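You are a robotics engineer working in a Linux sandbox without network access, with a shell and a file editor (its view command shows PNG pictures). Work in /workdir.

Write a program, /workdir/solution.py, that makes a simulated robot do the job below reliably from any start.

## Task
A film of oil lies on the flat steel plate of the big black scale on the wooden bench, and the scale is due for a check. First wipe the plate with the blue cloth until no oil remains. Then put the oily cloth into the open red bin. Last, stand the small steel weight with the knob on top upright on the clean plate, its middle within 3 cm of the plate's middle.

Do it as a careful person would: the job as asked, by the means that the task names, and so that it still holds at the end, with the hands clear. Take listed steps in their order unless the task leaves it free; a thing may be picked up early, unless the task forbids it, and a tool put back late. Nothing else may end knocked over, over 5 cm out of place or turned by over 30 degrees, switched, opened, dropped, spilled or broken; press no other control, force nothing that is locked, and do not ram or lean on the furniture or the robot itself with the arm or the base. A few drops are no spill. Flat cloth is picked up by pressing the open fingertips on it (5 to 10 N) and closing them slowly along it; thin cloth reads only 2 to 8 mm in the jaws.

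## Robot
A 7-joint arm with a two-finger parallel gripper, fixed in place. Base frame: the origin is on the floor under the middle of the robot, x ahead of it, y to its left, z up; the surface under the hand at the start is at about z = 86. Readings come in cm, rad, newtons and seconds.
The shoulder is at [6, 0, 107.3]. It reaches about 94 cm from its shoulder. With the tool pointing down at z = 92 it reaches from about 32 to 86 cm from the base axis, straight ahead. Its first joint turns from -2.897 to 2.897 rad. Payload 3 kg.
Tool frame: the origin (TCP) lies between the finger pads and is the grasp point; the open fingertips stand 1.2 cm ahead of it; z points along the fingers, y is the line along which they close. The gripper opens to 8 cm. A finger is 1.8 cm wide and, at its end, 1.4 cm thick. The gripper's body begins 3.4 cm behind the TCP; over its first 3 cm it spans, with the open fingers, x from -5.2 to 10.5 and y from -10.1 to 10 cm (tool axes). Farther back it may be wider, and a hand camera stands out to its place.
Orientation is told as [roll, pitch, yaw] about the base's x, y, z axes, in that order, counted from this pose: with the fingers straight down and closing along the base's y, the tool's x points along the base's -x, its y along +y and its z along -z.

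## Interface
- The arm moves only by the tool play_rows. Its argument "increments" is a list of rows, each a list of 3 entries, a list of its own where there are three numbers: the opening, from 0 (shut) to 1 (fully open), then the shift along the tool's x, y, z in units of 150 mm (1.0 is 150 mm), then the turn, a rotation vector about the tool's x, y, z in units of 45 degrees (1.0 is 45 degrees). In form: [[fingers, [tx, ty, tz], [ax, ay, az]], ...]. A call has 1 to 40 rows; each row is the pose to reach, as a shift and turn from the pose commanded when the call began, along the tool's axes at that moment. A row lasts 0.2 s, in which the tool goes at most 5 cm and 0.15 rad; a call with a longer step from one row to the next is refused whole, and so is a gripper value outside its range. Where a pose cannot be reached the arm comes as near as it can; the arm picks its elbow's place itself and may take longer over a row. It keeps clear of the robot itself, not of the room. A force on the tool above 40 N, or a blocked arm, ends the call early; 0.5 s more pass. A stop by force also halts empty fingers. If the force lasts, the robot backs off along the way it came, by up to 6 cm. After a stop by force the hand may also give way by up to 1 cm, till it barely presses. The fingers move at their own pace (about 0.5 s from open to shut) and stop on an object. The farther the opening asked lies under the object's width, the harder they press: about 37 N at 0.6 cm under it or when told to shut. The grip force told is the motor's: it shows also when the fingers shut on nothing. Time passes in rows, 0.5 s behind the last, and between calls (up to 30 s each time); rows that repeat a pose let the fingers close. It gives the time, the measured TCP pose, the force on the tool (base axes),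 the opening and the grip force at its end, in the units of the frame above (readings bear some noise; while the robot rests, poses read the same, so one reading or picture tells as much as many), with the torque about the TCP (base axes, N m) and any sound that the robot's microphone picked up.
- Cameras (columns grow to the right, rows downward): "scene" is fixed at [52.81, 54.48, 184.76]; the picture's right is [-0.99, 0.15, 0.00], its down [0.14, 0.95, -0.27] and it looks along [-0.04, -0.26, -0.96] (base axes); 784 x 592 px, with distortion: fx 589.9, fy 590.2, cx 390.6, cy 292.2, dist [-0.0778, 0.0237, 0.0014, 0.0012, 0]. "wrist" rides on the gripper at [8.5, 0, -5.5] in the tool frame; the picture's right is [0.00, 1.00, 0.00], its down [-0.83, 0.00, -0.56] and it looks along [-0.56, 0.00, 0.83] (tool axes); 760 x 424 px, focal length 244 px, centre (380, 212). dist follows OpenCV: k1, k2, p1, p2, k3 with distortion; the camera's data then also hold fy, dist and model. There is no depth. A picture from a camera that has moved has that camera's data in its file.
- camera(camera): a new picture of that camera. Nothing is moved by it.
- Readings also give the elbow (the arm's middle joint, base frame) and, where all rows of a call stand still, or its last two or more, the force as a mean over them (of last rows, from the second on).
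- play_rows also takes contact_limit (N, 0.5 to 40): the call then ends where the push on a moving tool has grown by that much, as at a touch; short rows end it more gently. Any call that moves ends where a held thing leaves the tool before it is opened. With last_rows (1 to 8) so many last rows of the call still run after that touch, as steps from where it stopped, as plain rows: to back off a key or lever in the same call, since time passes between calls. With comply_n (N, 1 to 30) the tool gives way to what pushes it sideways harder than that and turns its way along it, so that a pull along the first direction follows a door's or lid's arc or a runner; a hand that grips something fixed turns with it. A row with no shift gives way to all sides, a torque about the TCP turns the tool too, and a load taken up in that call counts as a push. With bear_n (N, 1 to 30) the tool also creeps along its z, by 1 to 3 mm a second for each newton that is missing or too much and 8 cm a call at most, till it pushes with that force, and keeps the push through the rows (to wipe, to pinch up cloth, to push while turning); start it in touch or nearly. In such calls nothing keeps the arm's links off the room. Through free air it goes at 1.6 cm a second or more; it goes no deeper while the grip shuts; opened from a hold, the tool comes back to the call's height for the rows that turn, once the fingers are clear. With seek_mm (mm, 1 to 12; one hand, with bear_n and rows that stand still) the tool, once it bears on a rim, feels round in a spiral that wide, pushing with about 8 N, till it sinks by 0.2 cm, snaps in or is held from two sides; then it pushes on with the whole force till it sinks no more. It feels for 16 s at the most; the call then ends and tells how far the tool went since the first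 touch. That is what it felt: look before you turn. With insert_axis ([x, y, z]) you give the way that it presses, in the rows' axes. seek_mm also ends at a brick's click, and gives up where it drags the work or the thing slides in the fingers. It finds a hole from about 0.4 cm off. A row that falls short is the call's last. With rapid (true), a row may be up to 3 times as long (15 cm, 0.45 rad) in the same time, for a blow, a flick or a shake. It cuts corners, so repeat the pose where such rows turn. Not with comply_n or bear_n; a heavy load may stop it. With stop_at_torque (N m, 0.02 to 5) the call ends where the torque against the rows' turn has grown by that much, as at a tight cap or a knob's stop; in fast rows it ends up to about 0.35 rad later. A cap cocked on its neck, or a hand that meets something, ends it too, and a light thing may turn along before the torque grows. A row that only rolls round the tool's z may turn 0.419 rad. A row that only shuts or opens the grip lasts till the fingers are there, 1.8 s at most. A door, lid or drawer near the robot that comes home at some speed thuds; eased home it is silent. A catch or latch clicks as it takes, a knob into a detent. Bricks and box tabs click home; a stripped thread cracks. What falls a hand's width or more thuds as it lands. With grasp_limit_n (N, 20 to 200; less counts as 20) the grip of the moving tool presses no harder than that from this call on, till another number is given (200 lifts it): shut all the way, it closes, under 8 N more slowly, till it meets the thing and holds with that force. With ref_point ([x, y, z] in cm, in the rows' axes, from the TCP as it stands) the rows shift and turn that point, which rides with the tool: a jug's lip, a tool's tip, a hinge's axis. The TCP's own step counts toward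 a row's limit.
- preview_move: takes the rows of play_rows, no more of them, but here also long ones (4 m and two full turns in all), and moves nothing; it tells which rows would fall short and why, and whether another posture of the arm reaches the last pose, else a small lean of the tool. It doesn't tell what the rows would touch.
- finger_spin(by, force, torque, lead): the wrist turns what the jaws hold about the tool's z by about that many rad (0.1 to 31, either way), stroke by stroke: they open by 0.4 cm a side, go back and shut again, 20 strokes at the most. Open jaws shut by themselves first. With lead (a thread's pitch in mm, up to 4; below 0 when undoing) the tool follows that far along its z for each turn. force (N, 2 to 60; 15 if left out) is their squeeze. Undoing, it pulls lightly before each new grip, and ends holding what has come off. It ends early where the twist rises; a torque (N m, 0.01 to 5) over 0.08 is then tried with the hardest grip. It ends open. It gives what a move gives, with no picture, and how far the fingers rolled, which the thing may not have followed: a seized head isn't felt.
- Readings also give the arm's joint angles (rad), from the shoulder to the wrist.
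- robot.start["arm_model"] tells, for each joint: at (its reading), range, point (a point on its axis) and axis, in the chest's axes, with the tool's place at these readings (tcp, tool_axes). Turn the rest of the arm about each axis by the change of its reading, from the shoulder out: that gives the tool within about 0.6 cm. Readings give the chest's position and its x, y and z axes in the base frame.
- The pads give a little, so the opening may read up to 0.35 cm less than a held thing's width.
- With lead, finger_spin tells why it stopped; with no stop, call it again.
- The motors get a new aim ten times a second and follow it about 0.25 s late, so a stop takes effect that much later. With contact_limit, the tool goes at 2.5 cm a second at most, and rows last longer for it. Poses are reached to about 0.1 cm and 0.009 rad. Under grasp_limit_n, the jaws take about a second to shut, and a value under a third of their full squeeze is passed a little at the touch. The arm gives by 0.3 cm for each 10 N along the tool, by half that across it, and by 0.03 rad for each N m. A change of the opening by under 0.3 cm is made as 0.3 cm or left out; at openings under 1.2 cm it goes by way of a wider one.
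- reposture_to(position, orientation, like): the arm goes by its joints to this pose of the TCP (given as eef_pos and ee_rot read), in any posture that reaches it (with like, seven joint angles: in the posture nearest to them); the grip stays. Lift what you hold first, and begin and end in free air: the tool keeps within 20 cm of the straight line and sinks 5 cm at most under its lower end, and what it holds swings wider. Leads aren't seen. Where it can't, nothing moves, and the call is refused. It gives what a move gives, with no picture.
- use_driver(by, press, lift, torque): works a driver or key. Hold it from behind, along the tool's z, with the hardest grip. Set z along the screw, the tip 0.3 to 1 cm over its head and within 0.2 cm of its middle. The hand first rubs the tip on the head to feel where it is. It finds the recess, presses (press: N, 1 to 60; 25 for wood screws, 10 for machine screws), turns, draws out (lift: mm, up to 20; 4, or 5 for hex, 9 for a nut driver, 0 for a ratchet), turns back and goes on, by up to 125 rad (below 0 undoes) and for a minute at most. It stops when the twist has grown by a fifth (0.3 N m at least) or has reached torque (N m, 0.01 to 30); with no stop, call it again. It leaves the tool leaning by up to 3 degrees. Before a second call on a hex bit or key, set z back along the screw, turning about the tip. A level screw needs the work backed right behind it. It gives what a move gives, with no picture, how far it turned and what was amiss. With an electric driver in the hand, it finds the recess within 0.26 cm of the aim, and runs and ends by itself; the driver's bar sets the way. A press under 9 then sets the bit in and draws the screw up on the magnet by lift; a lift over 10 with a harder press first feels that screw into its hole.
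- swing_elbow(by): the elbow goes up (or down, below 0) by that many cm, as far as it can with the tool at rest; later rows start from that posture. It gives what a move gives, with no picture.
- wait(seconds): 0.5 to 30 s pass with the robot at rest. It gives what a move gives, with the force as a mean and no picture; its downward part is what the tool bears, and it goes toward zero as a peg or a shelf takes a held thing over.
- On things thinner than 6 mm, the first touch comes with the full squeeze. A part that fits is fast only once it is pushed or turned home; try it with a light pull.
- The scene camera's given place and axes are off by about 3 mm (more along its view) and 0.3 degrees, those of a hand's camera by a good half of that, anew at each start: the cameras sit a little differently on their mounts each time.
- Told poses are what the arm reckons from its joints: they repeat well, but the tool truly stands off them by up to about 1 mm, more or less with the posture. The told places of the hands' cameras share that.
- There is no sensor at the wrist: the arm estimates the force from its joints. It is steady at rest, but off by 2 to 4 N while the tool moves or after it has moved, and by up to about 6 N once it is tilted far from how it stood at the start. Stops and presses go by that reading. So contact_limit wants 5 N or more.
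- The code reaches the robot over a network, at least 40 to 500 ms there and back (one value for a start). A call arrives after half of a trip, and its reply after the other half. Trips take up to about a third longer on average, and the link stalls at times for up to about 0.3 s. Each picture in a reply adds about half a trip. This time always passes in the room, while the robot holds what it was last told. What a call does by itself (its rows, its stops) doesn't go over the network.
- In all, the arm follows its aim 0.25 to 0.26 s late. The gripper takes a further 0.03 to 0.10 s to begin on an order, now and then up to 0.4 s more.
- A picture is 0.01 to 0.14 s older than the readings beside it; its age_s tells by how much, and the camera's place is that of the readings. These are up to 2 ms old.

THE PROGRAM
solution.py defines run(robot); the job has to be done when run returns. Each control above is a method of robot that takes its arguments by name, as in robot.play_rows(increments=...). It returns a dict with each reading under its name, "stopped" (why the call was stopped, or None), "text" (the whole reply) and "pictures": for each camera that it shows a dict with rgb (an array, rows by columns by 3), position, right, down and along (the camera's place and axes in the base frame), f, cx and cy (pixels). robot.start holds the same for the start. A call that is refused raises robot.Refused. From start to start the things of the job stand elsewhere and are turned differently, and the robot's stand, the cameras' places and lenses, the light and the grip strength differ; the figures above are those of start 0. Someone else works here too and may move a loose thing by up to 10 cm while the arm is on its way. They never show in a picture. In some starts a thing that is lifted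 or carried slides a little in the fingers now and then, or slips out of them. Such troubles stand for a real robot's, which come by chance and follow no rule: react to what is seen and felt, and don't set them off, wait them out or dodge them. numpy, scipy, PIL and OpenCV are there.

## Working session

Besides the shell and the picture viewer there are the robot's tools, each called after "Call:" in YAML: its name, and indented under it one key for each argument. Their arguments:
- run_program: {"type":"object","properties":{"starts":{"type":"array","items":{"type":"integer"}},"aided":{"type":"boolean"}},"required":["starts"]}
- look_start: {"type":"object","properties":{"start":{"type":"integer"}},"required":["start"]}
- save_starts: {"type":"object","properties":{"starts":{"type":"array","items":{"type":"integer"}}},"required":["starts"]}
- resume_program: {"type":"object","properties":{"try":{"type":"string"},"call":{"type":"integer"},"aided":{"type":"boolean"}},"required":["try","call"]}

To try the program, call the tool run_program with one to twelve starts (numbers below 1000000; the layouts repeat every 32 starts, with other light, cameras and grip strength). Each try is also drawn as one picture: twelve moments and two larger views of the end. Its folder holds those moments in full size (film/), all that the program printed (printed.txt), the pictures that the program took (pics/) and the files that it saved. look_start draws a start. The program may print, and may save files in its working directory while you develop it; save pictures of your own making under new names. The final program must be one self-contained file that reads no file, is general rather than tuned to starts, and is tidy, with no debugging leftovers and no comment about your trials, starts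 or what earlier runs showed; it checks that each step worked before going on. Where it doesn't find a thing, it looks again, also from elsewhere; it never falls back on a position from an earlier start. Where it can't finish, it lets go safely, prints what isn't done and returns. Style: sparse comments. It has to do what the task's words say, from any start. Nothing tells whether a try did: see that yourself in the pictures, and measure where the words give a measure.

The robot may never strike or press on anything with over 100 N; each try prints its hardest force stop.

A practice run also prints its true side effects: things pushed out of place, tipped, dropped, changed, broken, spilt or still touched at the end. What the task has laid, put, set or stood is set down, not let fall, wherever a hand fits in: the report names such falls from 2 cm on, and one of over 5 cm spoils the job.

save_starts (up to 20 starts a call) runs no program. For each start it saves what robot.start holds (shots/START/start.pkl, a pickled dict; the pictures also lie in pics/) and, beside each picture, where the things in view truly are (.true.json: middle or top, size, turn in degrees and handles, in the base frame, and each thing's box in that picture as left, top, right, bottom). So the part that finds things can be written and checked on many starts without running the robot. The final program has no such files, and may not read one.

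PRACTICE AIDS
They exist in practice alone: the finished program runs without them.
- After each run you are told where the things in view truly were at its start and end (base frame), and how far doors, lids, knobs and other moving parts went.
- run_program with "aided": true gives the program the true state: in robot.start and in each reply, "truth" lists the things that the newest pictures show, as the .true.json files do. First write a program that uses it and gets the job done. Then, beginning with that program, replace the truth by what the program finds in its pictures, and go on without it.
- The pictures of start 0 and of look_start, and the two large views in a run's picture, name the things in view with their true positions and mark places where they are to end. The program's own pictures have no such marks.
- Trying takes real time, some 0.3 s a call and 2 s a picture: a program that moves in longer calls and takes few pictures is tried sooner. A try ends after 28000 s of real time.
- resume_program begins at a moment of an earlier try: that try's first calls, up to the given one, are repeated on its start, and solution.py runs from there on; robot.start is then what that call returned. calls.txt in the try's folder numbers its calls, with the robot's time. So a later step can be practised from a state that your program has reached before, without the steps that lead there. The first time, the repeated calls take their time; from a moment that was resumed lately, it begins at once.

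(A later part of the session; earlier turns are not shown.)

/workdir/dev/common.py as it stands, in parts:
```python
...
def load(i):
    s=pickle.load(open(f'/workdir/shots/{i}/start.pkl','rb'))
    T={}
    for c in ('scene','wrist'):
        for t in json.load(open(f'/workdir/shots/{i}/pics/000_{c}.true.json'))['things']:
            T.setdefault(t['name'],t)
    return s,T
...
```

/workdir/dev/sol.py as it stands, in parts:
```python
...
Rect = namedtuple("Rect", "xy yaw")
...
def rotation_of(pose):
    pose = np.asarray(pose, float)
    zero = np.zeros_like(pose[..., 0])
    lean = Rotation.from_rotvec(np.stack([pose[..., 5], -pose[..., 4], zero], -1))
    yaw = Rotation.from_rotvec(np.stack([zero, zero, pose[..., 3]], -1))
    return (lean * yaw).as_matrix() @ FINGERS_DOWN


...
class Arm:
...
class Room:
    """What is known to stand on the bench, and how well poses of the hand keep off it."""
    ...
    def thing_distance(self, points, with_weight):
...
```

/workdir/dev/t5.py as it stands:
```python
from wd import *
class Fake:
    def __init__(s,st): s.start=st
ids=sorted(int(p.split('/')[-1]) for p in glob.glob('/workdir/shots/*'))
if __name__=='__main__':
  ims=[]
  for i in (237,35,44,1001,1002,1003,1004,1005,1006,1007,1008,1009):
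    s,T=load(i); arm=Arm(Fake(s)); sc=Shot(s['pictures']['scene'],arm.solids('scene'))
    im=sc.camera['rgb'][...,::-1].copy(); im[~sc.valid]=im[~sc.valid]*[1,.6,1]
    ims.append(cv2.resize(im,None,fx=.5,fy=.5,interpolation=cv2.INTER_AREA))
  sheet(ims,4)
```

```bash
cd /workdir; awk '/find_weights/{c++} c>=2' runs/021_start244/trace.txt | grep -v 'find_plate\|find_wall' | sed 's/ q \[[^]]*\]//' | cut -c1-210 | head -100
```

```text
# find_weights ([([70.42, 56.86, 88.7], [0.0, 0.0, 1.0], 0.66)], [None, None])
# plan_for (0.37, [70.42, 56.86, 88.6, 0.52, 0.36, 0.21], [46.77, 21.01, 93.8, 1.83, -0.11, 0.4], np.float64(2.76))
53 164.6 [67.91, 55.47, 94.98, 0.52, 0.36, 0.21] F [0.4, -0.3, -2.4] gap 5.6 0.0  
# pic wrist 11
# track_weight (([70.07, 57.76, 88.7], [0.0, 0.0, 1.0], 0.01), [None, None])
55 166.8 [68.75, 55.99, 103.57, 0.47, 0.36, 0.19] F [0.3, 0.1, -2.3] gap 8.01 0.1  
# pic wrist 12
# find_weights ([([74.92, 51.21, 88.7], [0.0, 0.0, 1.0], 0.63)], [None, None])
57 170.1 [69.61, 49.13, 99.04, 0.37, 0.19, 0.07] F [0.2, 0.7, -1.0] gap 8.01 0.0  
# pic wrist 13
# find_weights ([([74.77, 51.11, 88.7], [0.0, 0.0, 1.0], 0.7)], [None, None])
# plan_for (0.42, [74.77, 51.11, 88.6, 0.26, 0.47, 0.13], [46.77, 21.01, 93.8, 1.83, -0.13, 0.47], np.float64(2.76))
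59 174.1 [71.54, 50.26, 94.76, 0.27, 0.47, 0.13] F [0.3, 0.3, -1.1] gap 5.6 0.1  
# pic wrist 14
# track_weight (([74.67, 51.11, 88.7], [0.0, 0.0, 1.0], 0.63), [None, None])
# track_weight (([74.72, 51.11, 88.7], [0.0, 0.0, 1.0], 0.65), [None, None])
61 176.0 [72.97, 50.57, 92.1, 0.26, 0.48, 0.12] F [0.1, 0.9, -2.1] gap 5.6 0.1  
62 178.5 [74.73, 51.13, 88.64, 0.26, 0.47, 0.13] F [-1.1, -0.3, -1.8] gap 5.6 0.0 {'contact_limit': 8} 
63 180.1 [74.73, 51.13, 88.66, 0.26, 0.47, 0.13] F [-1.4, -0.5, -1.8] gap 2.77 22.2  
64 182.3 [73.37, 50.74, 96.53, 0.26, 0.47, 0.13] F [-0.3, -0.4, -1.1] gap 0.0 17.5  stopped in row 8: the held thing left the tool; the commanded pose is now the measured one
65 184.5 [73.36, 50.75, 106.97, 0.26, 0.47, 0.13] F [0.0, 0.6, -0.9] gap 0.0 17.7  
66 188.8 [71.65, 50.03, 103.63, 0.38, 0.37, 0.15] F [0.7, 0.2, -0.3] gap 7.98 0.1  
# pic wrist 15
# find_weights ([([73.62, 49.99, 88.7], [0.0, 0.0, 1.0], 0.71)], [None, None])
# plan_for (0.3, [73.62, 49.99, 88.6, 0.09, 0.42, 0.04], [46.77, 21.01, 93.8, -0.52, 0.36, -0.21], np.float64(2.76))
68 193.0 [70.74, 49.77, 94.98, 0.09, 0.42, 0.04] F [-0.8, 0.5, -1.2] gap 5.57 0.0  
# pic wrist 16
# track_weight (([73.47, 50.09, 88.7], [0.0, 0.0, 1.0], 0.65), [None, None])
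# track_weight (([73.57, 50.04, 88.7], [0.0, 0.0, 1.0], 0.63), [None, None])
70 194.8 [71.97, 49.9, 92.19, 0.09, 0.41, 0.04] F [-2.6, -1.6, 0.7] gap 5.57 0.0  
71 197.3 [73.58, 50.06, 88.65, 0.08, 0.42, 0.03] F [-0.8, 1.1, -1.5] gap 5.57 0.0 {'contact_limit': 8} 
72 199.1 [73.57, 50.06, 88.67, 0.08, 0.42, 0.03] F [-1.4, 0.9, -0.8] gap 2.77 22.8  
73 200.9 [72.37, 49.9, 96.13, 0.08, 0.42, 0.04] F [-0.2, 1.1, -1.1] gap 0.0 17.6  stopped in row 6: the held thing left the tool; the commanded pose is now the measured one
74 203.0 [72.35, 49.92, 107.0, 0.08, 0.42, 0.03] F [-0.9, 0.8, -2.3] gap 0.0 17.2  
75 207.8 [70.64, 49.18, 103.59, 0.39, 0.37, 0.15] F [-1.1, -0.8, -1.4] gap 7.95 0.1  
# pic wrist 17
# find_weights ([([72.37, 50.0, 88.7], [0.0, 0.0, 1.0], 0.7)], [None, None])
# plan_for (0.23, [72.37, 50.0, 88.6, 0.09, 0.35, 0.03], [46.77, 21.01, 93.8, -0.52, 0.3, -0.17], np.float64(2.76))
77 211.9 [70.0, 49.79, 95.17, 0.08, 0.34, 0.03] F [1.2, 1.3, -0.6] gap 5.57 0.0  
# pic wrist 18
# track_weight (([72.37, 50.1, 88.7], [0.0, 0.0, 1.0], 0.61), [None, None])
# track_weight (([72.37, 50.05, 88.7], [0.0, 0.0, 1.0], 0.64), [None, None])
79 213.8 [70.97, 49.95, 92.31, 0.09, 0.35, 0.03] F [-0.4, -0.4, -1.0] gap 5.57 0.0  
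80 216.3 [72.33, 50.02, 88.64, 0.09, 0.35, 0.03] F [-0.8, 0.5, 0.2] gap 5.57 0.1 {'contact_limit': 8} 
81 218.1 [72.32, 50.03, 88.67, 0.09, 0.35, 0.03] F [-1.3, 1.7, 1.0] gap 2.77 22.1  
82 219.8 [71.38, 49.9, 94.7, 0.09, 0.35, 0.03] F [0.1, 1.0, -3.0] gap 0.0 17.5  stopped in row 6: the held thing left the tool; the commanded pose is now the measured one
83 222.1 [71.31, 49.92, 106.99, 0.09, 0.35, 0.03] F [0.4, -1.5, -2.8] gap 0.0 17.8  
84 226.9 [69.12, 48.97, 101.65, 0.39, 0.19, 0.08] F [0.8, 0.3, -0.2] gap 7.95 0.0  
# pic wrist 19
# find_weights ([([71.83, 49.2, 88.7], [0.0, 0.0, 1.0], 0.68)], [None, None])
# plan_for (0.2, [71.83, 49.2, 88.6, 0.17, 0.28, 0.05], [46.77, 21.01, 93.8, -0.26, 0.27, -0.07], np.float64(2.76))
86 230.8 [69.93, 48.86, 95.3, 0.17, 0.27, 0.05] F [-0.6, -1.0, -2.1] gap 5.57 0.0  
# pic wrist 20
# track_weight (([71.63, 49.25, 88.7], [0.0, 0.0, 1.0], 0.73), [None, None])
# track_weight (([71.68, 49.2, 88.7], [0.0, 0.0, 1.0], 0.64), [None, None])
88 232.7 [70.63, 48.95, 92.47, 0.17, 0.28, 0.05] F [-0.2, 0.0, -1.8] gap 5.57 0.1  
89 235.2 [71.66, 49.27, 88.64, 0.18, 0.28, 0.05] F [-0.1, 0.1, -0.6] gap 5.57 0.1 {'contact_limit': 8} 
90 236.8 [71.64, 49.25, 88.64, 0.18, 0.27, 0.05] F [-1.2, -0.3, -0.1] gap 2.74 22.4  
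91 239.1 [70.8, 49.1, 98.04, 0.18, 0.27, 0.05] F [-0.1, -1.0, -3.2] gap 0.0 17.1  stopped in row 9: the held thing left the tool; the commanded pose is now the measured one
92 241.1 [70.8, 49.1, 107.01, 0.18, 0.27, 0.05] F [-0.9, 0.1, -2.1] gap 0.0 17.0  
93 245.6 [68.54, 48.19, 101.66, 0.39, 0.19, 0.08] F [0.1, -0.6, -1.4] gap 8.01 0.1  
# pic wrist 21
# find_weights ([([70.95, 49.05, 88.7], [0.0, 0.0, 1.0], 0.64)], [None, None])
# plan_for (0.17, [70.95, 49.05, 88.6, 0.26, 0.2, 0.05], [46.77, 21.01, 93.8, 0.0, 0.21, 0.0], np.float64(2.76))
95 249.6 [69.54, 48.71, 95.34, 0.26, 0.2, 0.05] F [0.0, -1.1, -1.0] gap 5.6 0.1  
# pic wrist 22
# track_weight (([70.75, 49.05, 88.7], [0.0, 0.0, 1.0], 0.72), [None, None])
# track_weight (([70.85, 49.05, 88.7], [0.0, 0.0, 1.0], 0.66), [None, None])
97 251.4 [70.06, 48.8, 92.56, 0.27, 0.2, 0.06] F [-1.2, 0.0, -0.4] gap 5.6 0.1  
98 254.0 [70.88, 49.08, 88.62, 0.26, 0.2, 0.05] F [-1.1, -0.4, -0.8] gap 5.6 0.0 {'contact_limit': 8} 
99 255.8 [70.87, 49.08, 88.62, 0.26, 0.2, 0.05] F [-2.2, -0.4, -0.8] gap 2.77 21.9  
100 258.3 [70.28, 48.87, 99.08, 0.26, 0.2, 0.05] F [-0.6, -0.4, -2.8] gap 2.77 21.9  
101 262.3 [46.64, 21.05, 98.97, 0.0, 0.22, 0.0] F [0.3, 0.7, -2.5] gap 2.77 21.8  
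102 266.6 [46.79, 21.03, 93.83, -0.0, 0.21, 0.0] F [-0.1, -0.3, -0.3] gap 2.77 21.9 {'contact_limit': 5} stopped in row 18: the force on the tool changed by as much as was asked; the commanded pose now lies on 
103 268.1 [46.8, 21.04, 93.84, 0.0, 0.21, 0.0] F [0.2, -0.6, 0.0] gap 5.6 0.1  
104 269.9 [45.14, 21.07, 101.63, -0.0, 0.21, 0.0] F [0.6, 1.6, -1.0] gap 5.6 0.1  
105 272.3 [48.83, 22.04, 107.76, 0.48, 0.0, 0.0] F [0.6, -0.4, 0.1] gap 7.98 0.0  
# pic wrist 23
# find_weights ([([46.97, 20.91, 93.9], [0.0, 0.0, 1.0], 0.48)], [None, None])
```

```bash
cd /workdir; awk '/find_weights/{c++} c>=2' runs/021_start246/trace.txt | grep -v 'find_plate\|find_wall' | sed 's/ q \[[^]]*\]//' | cut -c1-210 | head -62
```

```text
# find_weights ([([75.55, 26.14, 88.7], [0.0, 0.0, 1.0], 0.67)], [None, None])
# plan_for (0.44, [75.55, 26.14, 88.6, 0.0, 0.42, 0.0], [46.75, 21.74, 93.8, 1.57, -0.0, 0.42], np.float64(2.76))
53 154.8 [72.66, 26.19, 95.01, -0.01, 0.42, -0.0] F [0.6, -1.0, -1.5] gap 5.6 0.0  
# pic wrist 11
# track_weight (([75.65, 26.14, 88.7], [0.0, 0.0, 1.0], 0.66), [None, None])
# track_weight (([75.6, 26.14, 88.7], [0.0, 0.0, 1.0], 0.66), [None, None])
55 156.3 [73.97, 26.1, 92.23, 0.0, 0.42, 0.0] F [0.7, 1.6, -1.5] gap 5.6 0.0  
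56 158.7 [75.59, 26.16, 88.63, 0.0, 0.42, 0.0] F [-0.1, 1.2, -1.7] gap 5.6 0.0 {'contact_limit': 8} 
57 160.3 [75.6, 26.21, 88.65, 0.0, 0.42, 0.0] F [0.5, 0.3, -0.8] gap 2.73 36.2  
58 162.9 [74.42, 26.23, 99.07, 0.0, 0.42, 0.0] F [1.5, 0.4, -3.4] gap 2.73 36.8  
59 165.4 [57.92, 23.53, 99.18, 0.94, 0.17, 0.25] F [2.6, 0.6, -0.7] gap 0.0 28.7  stopped in row 11: the held thing left the tool; the commanded pose is now the measured one
60 167.0 [57.91, 23.51, 106.98, 0.94, 0.17, 0.25] F [1.5, 1.8, -2.2] gap 0.0 28.8  
61 171.9 [59.99, 24.49, 107.71, 0.42, -0.0, -0.0] F [0.3, 1.3, -1.7] gap 8.0 0.1  
# pic wrist 12
# find_weights ([([63.15, 8.67, 87.38], [-0.17, -0.98, 0.0], 0.23)], [None, None])
63 175.2 [62.6, 8.59, 101.44, 0.15, -0.0, 0.0] F [-0.1, 0.5, -1.1] gap 8.0 0.1  
# pic wrist 13
# find_weights ([([62.6, 7.37, 87.38], [-0.57, -0.82, 0.0], 0.58)], [None, None])
# plan_for (1.69, [62.82, 7.7, 88.2, 1.14, 0.26, 0.57], [47.15, 22.15, 93.72, 0.79, -0.59, -0.59], np.float64(2.76))
65 181.3 [61.13, 3.96, 93.88, 1.14, 0.26, 0.57] F [1.4, 1.5, -0.2] gap 5.6 0.1  
# pic wrist 14
# track_weight (([62.4, 7.47, 87.38], [-0.57, -0.82, 0.0], 0.66), [None, None])
# track_weight (([62.47, 7.39, 87.38], [-0.6, -0.8, 0.0], 0.52), [None, None])
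67 182.9 [61.72, 5.62, 91.4, 1.14, 0.26, 0.57] F [1.8, 2.5, -0.4] gap 5.6 0.1  
68 184.3 [62.03, 6.16, 90.49, 1.14, 0.26, 0.57] F [2.6, 1.7, -0.3] gap 5.6 0.1 {'contact_limit': 8} stopped in row 4: the force on the tool changed by as much as was asked; the commanded pose now lies on the ro
69 185.2 [62.03, 6.15, 90.49, 1.14, 0.26, 0.57] F [2.8, 1.9, -0.7] gap 5.6 0.1  
70 186.6 [60.9, 3.98, 93.83, 1.14, 0.26, 0.57] F [1.4, 2.1, -0.5] gap 5.6 0.1  
71 190.5 [64.86, 7.16, 102.62, -0.13, 0.01, -0.01] F [0.7, 0.2, -0.8] gap 8.0 0.0  
# pic wrist 15
# find_weights ([([62.69, 7.26, 87.38], [-0.57, -0.82, 0.0], 0.49)], [None, None])
# plan_for (1.54, [62.92, 7.59, 87.79, 1.14, 0.23, 0.51], [46.87, 21.87, 93.67, 0.79, -0.64, -0.64], np.float64(2.76))
73 196.9 [61.39, 4.18, 93.72, 1.14, 0.23, 0.52] F [0.7, 2.3, -0.6] gap 5.6 0.1  
# pic wrist 16
# track_weight (([62.39, 7.36, 87.38], [-0.57, -0.82, 0.0], 0.66), [None, None])
# track_weight (([62.44, 7.41, 87.38], [-0.57, -0.82, 0.0], 0.5), [None, None])
75 198.7 [61.74, 5.89, 91.18, 1.14, 0.23, 0.5] F [2.1, 1.2, -0.9] gap 5.6 0.1  
76 200.1 [62.03, 6.31, 90.48, 1.15, 0.23, 0.5] F [1.9, 1.4, -0.5] gap 5.6 0.2 {'contact_limit': 8} stopped in row 4: the force on the tool changed by as much as was asked; the commanded pose now lies on the row
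77 201.1 [62.02, 6.31, 90.48, 1.15, 0.23, 0.5] F [1.7, 1.5, 0.5] gap 5.6 0.1  
78 202.4 [61.03, 4.3, 93.69, 1.13, 0.23, 0.51] F [1.4, 1.9, -0.9] gap 5.6 0.0  
79 205.9 [62.12, 7.17, 101.42, 0.13, 0.0, 0.0] F [1.1, 1.1, -0.5] gap 8.0 0.0  
# pic wrist 17
# find_weights ([([62.64, 7.31, 87.38], [-0.57, -0.82, 0.0], 0.58)], [None, None])
# plan_for (1.62, [62.87, 7.64, 87.79, 1.14, 0.23, 0.51], [46.87, 21.87, 93.67, 0.79, -0.64, -0.64], np.float64(2.76))
81 212.2 [61.28, 4.28, 93.71, 1.14, 0.24, 0.51] F [1.5, 1.3, -1.8] gap 5.6 0.0  
# pic wrist 18
# track_weight (([62.39, 7.41, 87.38], [-0.57, -0.82, 0.0], 0.69), [None, None])
# track_weight (([62.44, 7.41, 87.38], [-0.57, -0.82, 0.0], 0.53), [None, None])
83 213.7 [61.72, 5.82, 91.22, 1.14, 0.23, 0.5] F [1.5, 0.9, -1.1] gap 5.6 0.1  
84 215.1 [62.03, 6.19, 90.49, 1.14, 0.23, 0.5] F [1.0, 1.0, -0.1] gap 5.6 0.0 {'contact_limit': 8} stopped in row 3: the force on the tool changed by as much as was asked; the commanded pose now lies on the row
85 216.1 [61.92, 6.22, 90.47, 1.14, 0.23, 0.5] F [1.2, 0.9, -0.7] gap 5.6 0.0  
86 217.4 [61.17, 4.3, 93.73, 1.15, 0.23, 0.51] F [0.6, 1.3, -0.5] gap 5.6 0.0  
87 221.3 [64.93, 6.99, 102.58, -0.13, -0.0, -0.0] F [0.8, 1.0, -2.5] gap 8.0 0.1  
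# pic wrist 19
# find_weights ([([62.64, 7.31, 87.38], [-0.57, -0.82, 0.0], 0.5)], [None, None])
# plan_for (1.62, [62.86, 7.64, 87.79, 1.14, 0.23, 0.51], [46.87, 21.87, 93.67, 0.79, -0.64, -0.64], np.float64(2.76))
89 227.7 [61.31, 4.37, 93.69, 1.14, 0.24, 0.51] F [1.1, 2.1, -0.9] gap 5.6 0.0  
# pic wrist 20
# track_weight (([62.39, 7.41, 87.38], [-0.57, -0.82, 0.0], 0.67), [None, None])
# track_weight (([62.51, 7.38, 87.38], [-0.6, -0.8, 0.0], 0.49), [None, None])
91 229.2 [61.87, 5.78, 91.16, 1.14, 0.23, 0.51] F [1.6, 1.5, -0.2] gap 5.6 0.0  
92 230.5 [62.01, 6.12, 90.48, 1.14, 0.23, 0.51] F [1.9, 2.4, 0.2] gap 5.6 0.0 {'contact_limit': 8} stopped in row 3: the force on the tool changed by as much as was asked; the commanded pose now lies on the row
93 231.5 [62.02, 6.12, 90.47, 1.14, 0.23, 0.51] F [1.8, 2.4, 0.3] gap 5.6 0.0  
```

```bash
cd /workdir; grep 'find_plate' runs/021_start246/trace.txt | head -24 | tr '\n' ' '; ls runs/021_start246/film runs/021_start246/pics | tr '\n' ' '; cat dev/ms.py
```

```text
# find_plate ([46.75, 21.24], 0.0) # find_plate ([46.75, 21.24], 0.0) # find_plate None # find_plate None # find_plate ([46.5, 21.74], 0.0) # find_plate ([46.75, 20.99], 0.02) # find_plate ([46.5, 21.74], 0.0) # find_plate ([46.5, 21.24], 0.0) # find_plate ([46.75, 21.49], 0.0) # find_plate ([46.75, 21.74], 0.0) # find_plate None # find_plate None # find_plate None # find_plate None # find_plate None # find_plate None # find_plate None # find_plate None # find_plate None # find_plate None # find_plate None runs/021_start246/film: 00_0s.png 01_20s.png 02_41s.png 03_67s.png 04_86s.png 05_110s.png 06_132s.png 07_156s.png 08_185s.png 09_221s.png 10_267s.png 11_312s.png  runs/021_start246/pics: 000_scene.json 000_scene.png 000_wrist.json 000_wrist.png 002_wrist.json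 002_wrist.png 006_wrist.json 006_wrist.png 010_wrist.json 010_wrist.png 019_wrist.json 019_wrist.png 022_wrist.json 022_wrist.png 056_wrist.json 056_wrist.png 058_wrist.json 058_wrist.png 061_wrist.json 061_wrist.png 071_wrist.json 071_wrist.png 072_scene.json 072_scene.png 075_wrist.json 075_wrist.png 078_wrist.json 078_wrist.png 090_wrist.json 090_wrist.png 094_wrist.json 094_wrist.png 097_wrist.json 097_wrist.png 105_wrist.json 105_wrist.png 109_wrist.json 109_wrist.png 116_wrist.json 116_wrist.png 120_wrist.json 120_wrist.png 128_wrist.json 128_wrist.png 131_wrist.json 131_wrist.png 139_wrist.json 139_wrist.png 142_wrist.json 142_wrist.png 150_wrist.json 150_wrist.png 153_wrist.json 153_wrist.png 161_wrist.json 161_wrist.png 164_wrist.json 164_wrist.png 172_wrist.json 172_wrist.png 175_wrist.json 175_wrist.png 183_wrist.json 183_wrist.png 186_wrist.json 186_wrist.png import sys,cv2,numpy as np,glob
run=sys.argv[1]; ncol=int(sys.argv[2]); w=int(sys.argv[3])
ims=[]
for n in sys.argv[4:]:
    f=glob.glob(f'/workdir/runs/{run}*/pics/{n}*.png') or glob.glob(f'/workdir/runs/{run}*/{n}*')
    im=cv2.imread(f[0]); im=cv2.resize(im,(w,int(im.shape[0]*w/im.shape[1])),interpolation=cv2.INTER_AREA if w<im.shape[1] else cv2.INTER_CUBIC)
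    cv2.putText(im,n,(5,18),0,.6,(0,255,255),1); ims.append(im)
rows=[]
for k in range(0,len(ims),ncol):
    r=ims[k:k+ncol]; h=max(i.shape[0] for i in r)
    r=[np.pad(i,((0,h-i.shape[0]),(0,0),(0,0))) for i in r]
    r=np.hstack(r); rows.append(np.pad(r,((0,0),(0,ncol*w-r.shape[1]),(0,0))))
cv2.imwrite('/workdir/out/a.png',np.vstack(rows))
```

View /workdir/runs/021_start246/film.png

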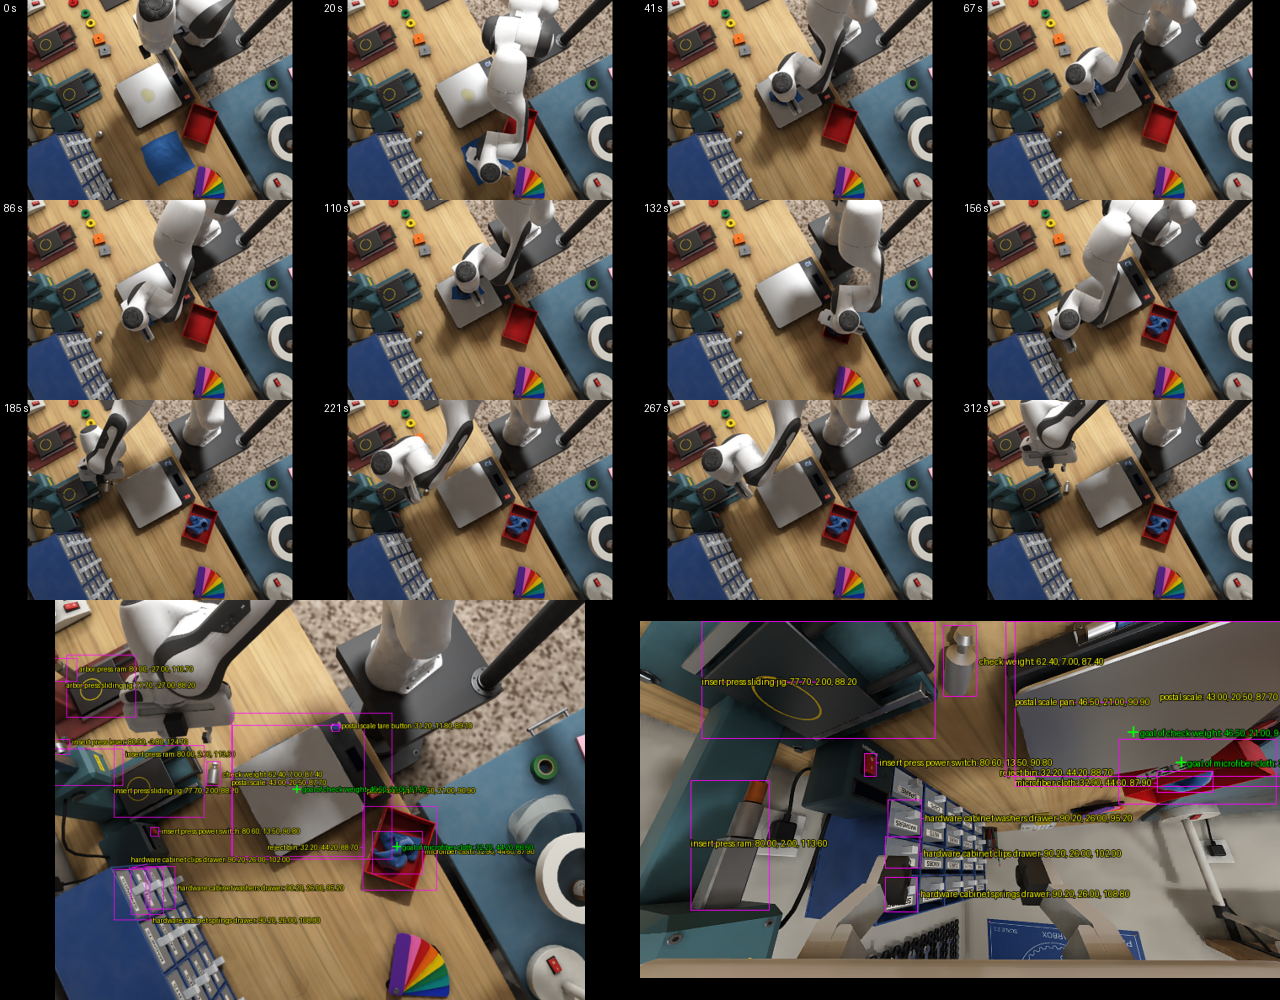

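```bash
cd /workdir; python - <<'E'
import glob,pickle,numpy as np
for f in sorted(glob.glob('runs/0*/log.pkl')):
    try: L=pickle.load(open(f,'rb'))
    except Exception as e: print(f,e); continue
    if not L or not isinstance(L[0],dict): continue
    M=[e for e in L if e['kind']=='move']; out=[]; k=0
    while k<len(M):
        e=M[k]
        if e['gap']>2.2 and e['grip']>12 and (k==0 or M[k-1]['grip']<5):
            j=k+1
            while j<len(M) and M[j]['grip']>5 and M[j]['gap']>0.3: j+=1
            last=M[min(j,len(M)-1)]
            slip=last['gap']<0.3
            out.append(f"{e['grip']:.0f}N gaps {[round(m['gap'],2) for m in M[k:j]]} {'SLIP@%.1fs d=%.0f'%(last['t']-e['t'],np.linalg.norm(np.subtract(last['p'],e['p']))) if slip else 'ok'}")
            k=j
        k+=1
    if out: print(f.split('/')[1],' | '.join(out)[:330])
E
```

```text
Traceback (most recent call last):
  File "<stdin>", line 9, in <module>
KeyError: 'grip'
```

```bash
cd /workdir; cat > dev/slips.py <<'E'
import glob,pickle,numpy as np,sys
for f in sorted(glob.glob('/workdir/runs/%s*/log.pkl'%(sys.argv[1] if len(sys.argv)>1 else '0'))):
    try: L=pickle.load(open(f,'rb'))
    except Exception as e: print(f,e); continue
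    if not L or not isinstance(L[0],dict): continue
    M=[e for e in L if e['kind']=='move' and 'grip' in e]; out=[]; k=0
    while k<len(M):
        e=M[k]
        if e['gap']>2.2 and e['grip']>12 and (k==0 or M[k-1]['grip']<5):
            j=k+1
            while j<len(M) and M[j]['grip']>5 and M[j]['gap']>0.3: j+=1
            last=M[min(j,len(M)-1)]
            slip=last['gap']<0.3
            out.append(f"{e['grip']:.0f}N {[round(m['gap'],1) for m in M[k:j]]} {'SLIP@%.1fs d=%.0f'%(last['t']-e['t'],np.linalg.norm(np.subtract(last['p'],e['p']))) if slip else 'ok z=%.1f'%M[j-1]['p'][2]}")
            k=j
        k+=1
    if out: print(f.split('/')[-2],' | '.join(out)[:330])
E
python dev/slips.py
```

```text
009_start18 34N [2.7, 2.7] ok z=93.5
009_start26 22N [2.7, 2.7] ok z=93.5 | 22N [2.8, 2.8, 2.8, 2.8] ok z=93.8
009_start28 35N [2.7, 2.7, 2.7] ok z=93.5
009_start3 32N [2.8, 2.8, 2.8] ok z=93.5 | 33N [2.7, 2.7, 2.7, 2.7] ok z=92.8 | 33N [2.8, 2.8, 2.8, 2.8] ok z=93.7
010_start14 24N [2.7, 2.7] ok z=93.5 | 24N [2.7, 2.7, 2.7, 2.7, 2.7] ok z=95.1
010_start18 34N [2.8, 2.8] ok z=93.5 | 34N [2.8, 2.8, 2.8, 2.8] ok z=93.8
010_start28 35N [2.7, 2.7, 2.7] ok z=93.5 | 35N [2.7, 2.7, 2.7, 2.7] ok z=93.8
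011_start201 39N [2.7, 2.7, 2.7, 2.7] ok z=94.6
011_start218 23N [2.8, 2.8, 2.8, 2.8] ok z=93.8
011_start219 28N [2.7, 2.7, 2.7, 2.7] ok z=93.8
014_start224 27N [2.7, 2.7, 2.7, 2.7] ok z=93.8
014_start225 32N [2.8, 1.7, 1.7, 1.7] ok z=96.5 | 32N [2.8, 2.8, 2.8, 2.8] ok z=93.8
014_start226 24N [2.8, 2.8, 2.8, 2.8] ok z=93.8
014_start227 37N [2.8, 2.8, 2.8, 2.8] ok z=93.8
014_start228 34N [2.8, 2.8, 2.8, 2.8] ok z=93.8
014_start229 36N [2.8, 2.8, 2.8, 2.8] ok z=93.8
014_start230 21N [2.7, 2.7, 2.7, 2.7] ok z=93.8
014_start231 44N [2.8, 2.8, 2.8, 2.8] ok z=93.8
015_start232 38N [2.8, 2.8, 2.8, 2.8] ok z=93.8
015_start233 28N [2.7, 2.7, 2.7, 2.7] ok z=94.6
015_start234 41N [2.7, 2.7, 2.7, 2.7] ok z=94.6
015_start235 30N [2.7, 2.7, 2.7, 2.7] ok z=93.8
015_start236 31N [2.7, 2.7, 2.7, 2.7] ok z=93.9
015_start238 32N [2.7, 2.7, 2.7, 2.7] ok z=94.6
015_start239 22N [2.8, 2.8, 2.8, 2.8] ok z=93.7
021_start237 43N [2.8, 2.8, 2.8, 2.8] ok z=93.9
021_start240 43N [2.8, 2.8, 2.8, 2.8] ok z=93.8
021_start241 40N [2.7, 2.7, 2.7, 2.7] ok z=93.8
021_start242 28N [2.8, 2.8, 2.8, 2.8] ok z=93.8
021_start243 23N [2.8, 2.8, 2.8, 2.8] ok z=93.7
021_start244 22N [2.8] SLIP@2.2s d=8 | 23N [2.8] SLIP@1.8s d=8 | 22N [2.8] SLIP@1.7s d=6 | 22N [2.7] SLIP@2.3s d=9 | 22N [2.8, 2.8, 2.8, 2.8] ok z=93.8
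021_start245 21N [2.8, 2.8, 2.8, 2.8] ok z=93.8
021_start246 36N [2.7, 2.7] SLIP@5.1s d=21
```

```bash
cd /workdir/dev; python - <<'E'
from t5 import *
s,T=load(22); arm=Arm(Fake(s)); r=Room(arm)
for xy in ([46.6,21.0],[46.75,21.74]):
    r.plate=Rect(np.array(xy),0.0)
    for pose in ([62.03,6.16,90.49,1.14,.26,.57],[62.03,6.31,90.48,1.15,.23,.5],[62.82,7.7,88.2,1.14,.26,.57],[62.92,7.59,87.79,1.14,.23,.51]):
        pose=np.array(pose); R=rotation_of(pose); B=r.body@R.T+pose[:3]; d=r.thing_distance(B,False); k=d.argmin()
        print(xy,pose,round(d[k],2),r.body[k].round(1),B[k].round(1))
E
cd ..; python dev/ms.py 021_start246 2 700 film/08 097_wrist 094_wrist 072_scene
```

```text
[46.6, 21.0] [62.03  6.16 90.49  1.14  0.26  0.57] 2.49 [ 1.9 10.2 -3.4] [51.3  7.2 92.1]
[46.6, 21.0] [62.03  6.31 90.48  1.15  0.23  0.5 ] 2.39 [ 1.9 10.2 -3.4] [51.3  7.4 92.3]
[46.6, 21.0] [62.82  7.7  88.2   1.14  0.26  0.57] 0.06 [ 1.9 10.2 -3.4] [52.1  8.7 89.9]
[46.6, 21.0] [62.92  7.59 87.79  1.14  0.23  0.51] -0.1 [ 1.9 10.2 -3.4] [52.2  8.7 89.7]
[46.75, 21.74] [62.03  6.16 90.49  1.14  0.26  0.57] 2.83 [ 9.6 -1.8 -4.9] [59.2 -4.3 88.8]
[46.75, 21.74] [62.03  6.31 90.48  1.15  0.23  0.5 ] 3.06 [ 1.9 10.2 -3.4] [51.3  7.4 92.3]
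[46.75, 21.74] [62.82  7.7  88.2   1.14  0.26  0.57] 0.5 [ 1.9 10.2 -3.4] [52.1  8.7 89.9]
[46.75, 21.74] [62.92  7.59 87.79  1.14  0.23  0.51] 0.51 [-1.9  7.3 -3.4] [56.2 10.4 91.7]
```

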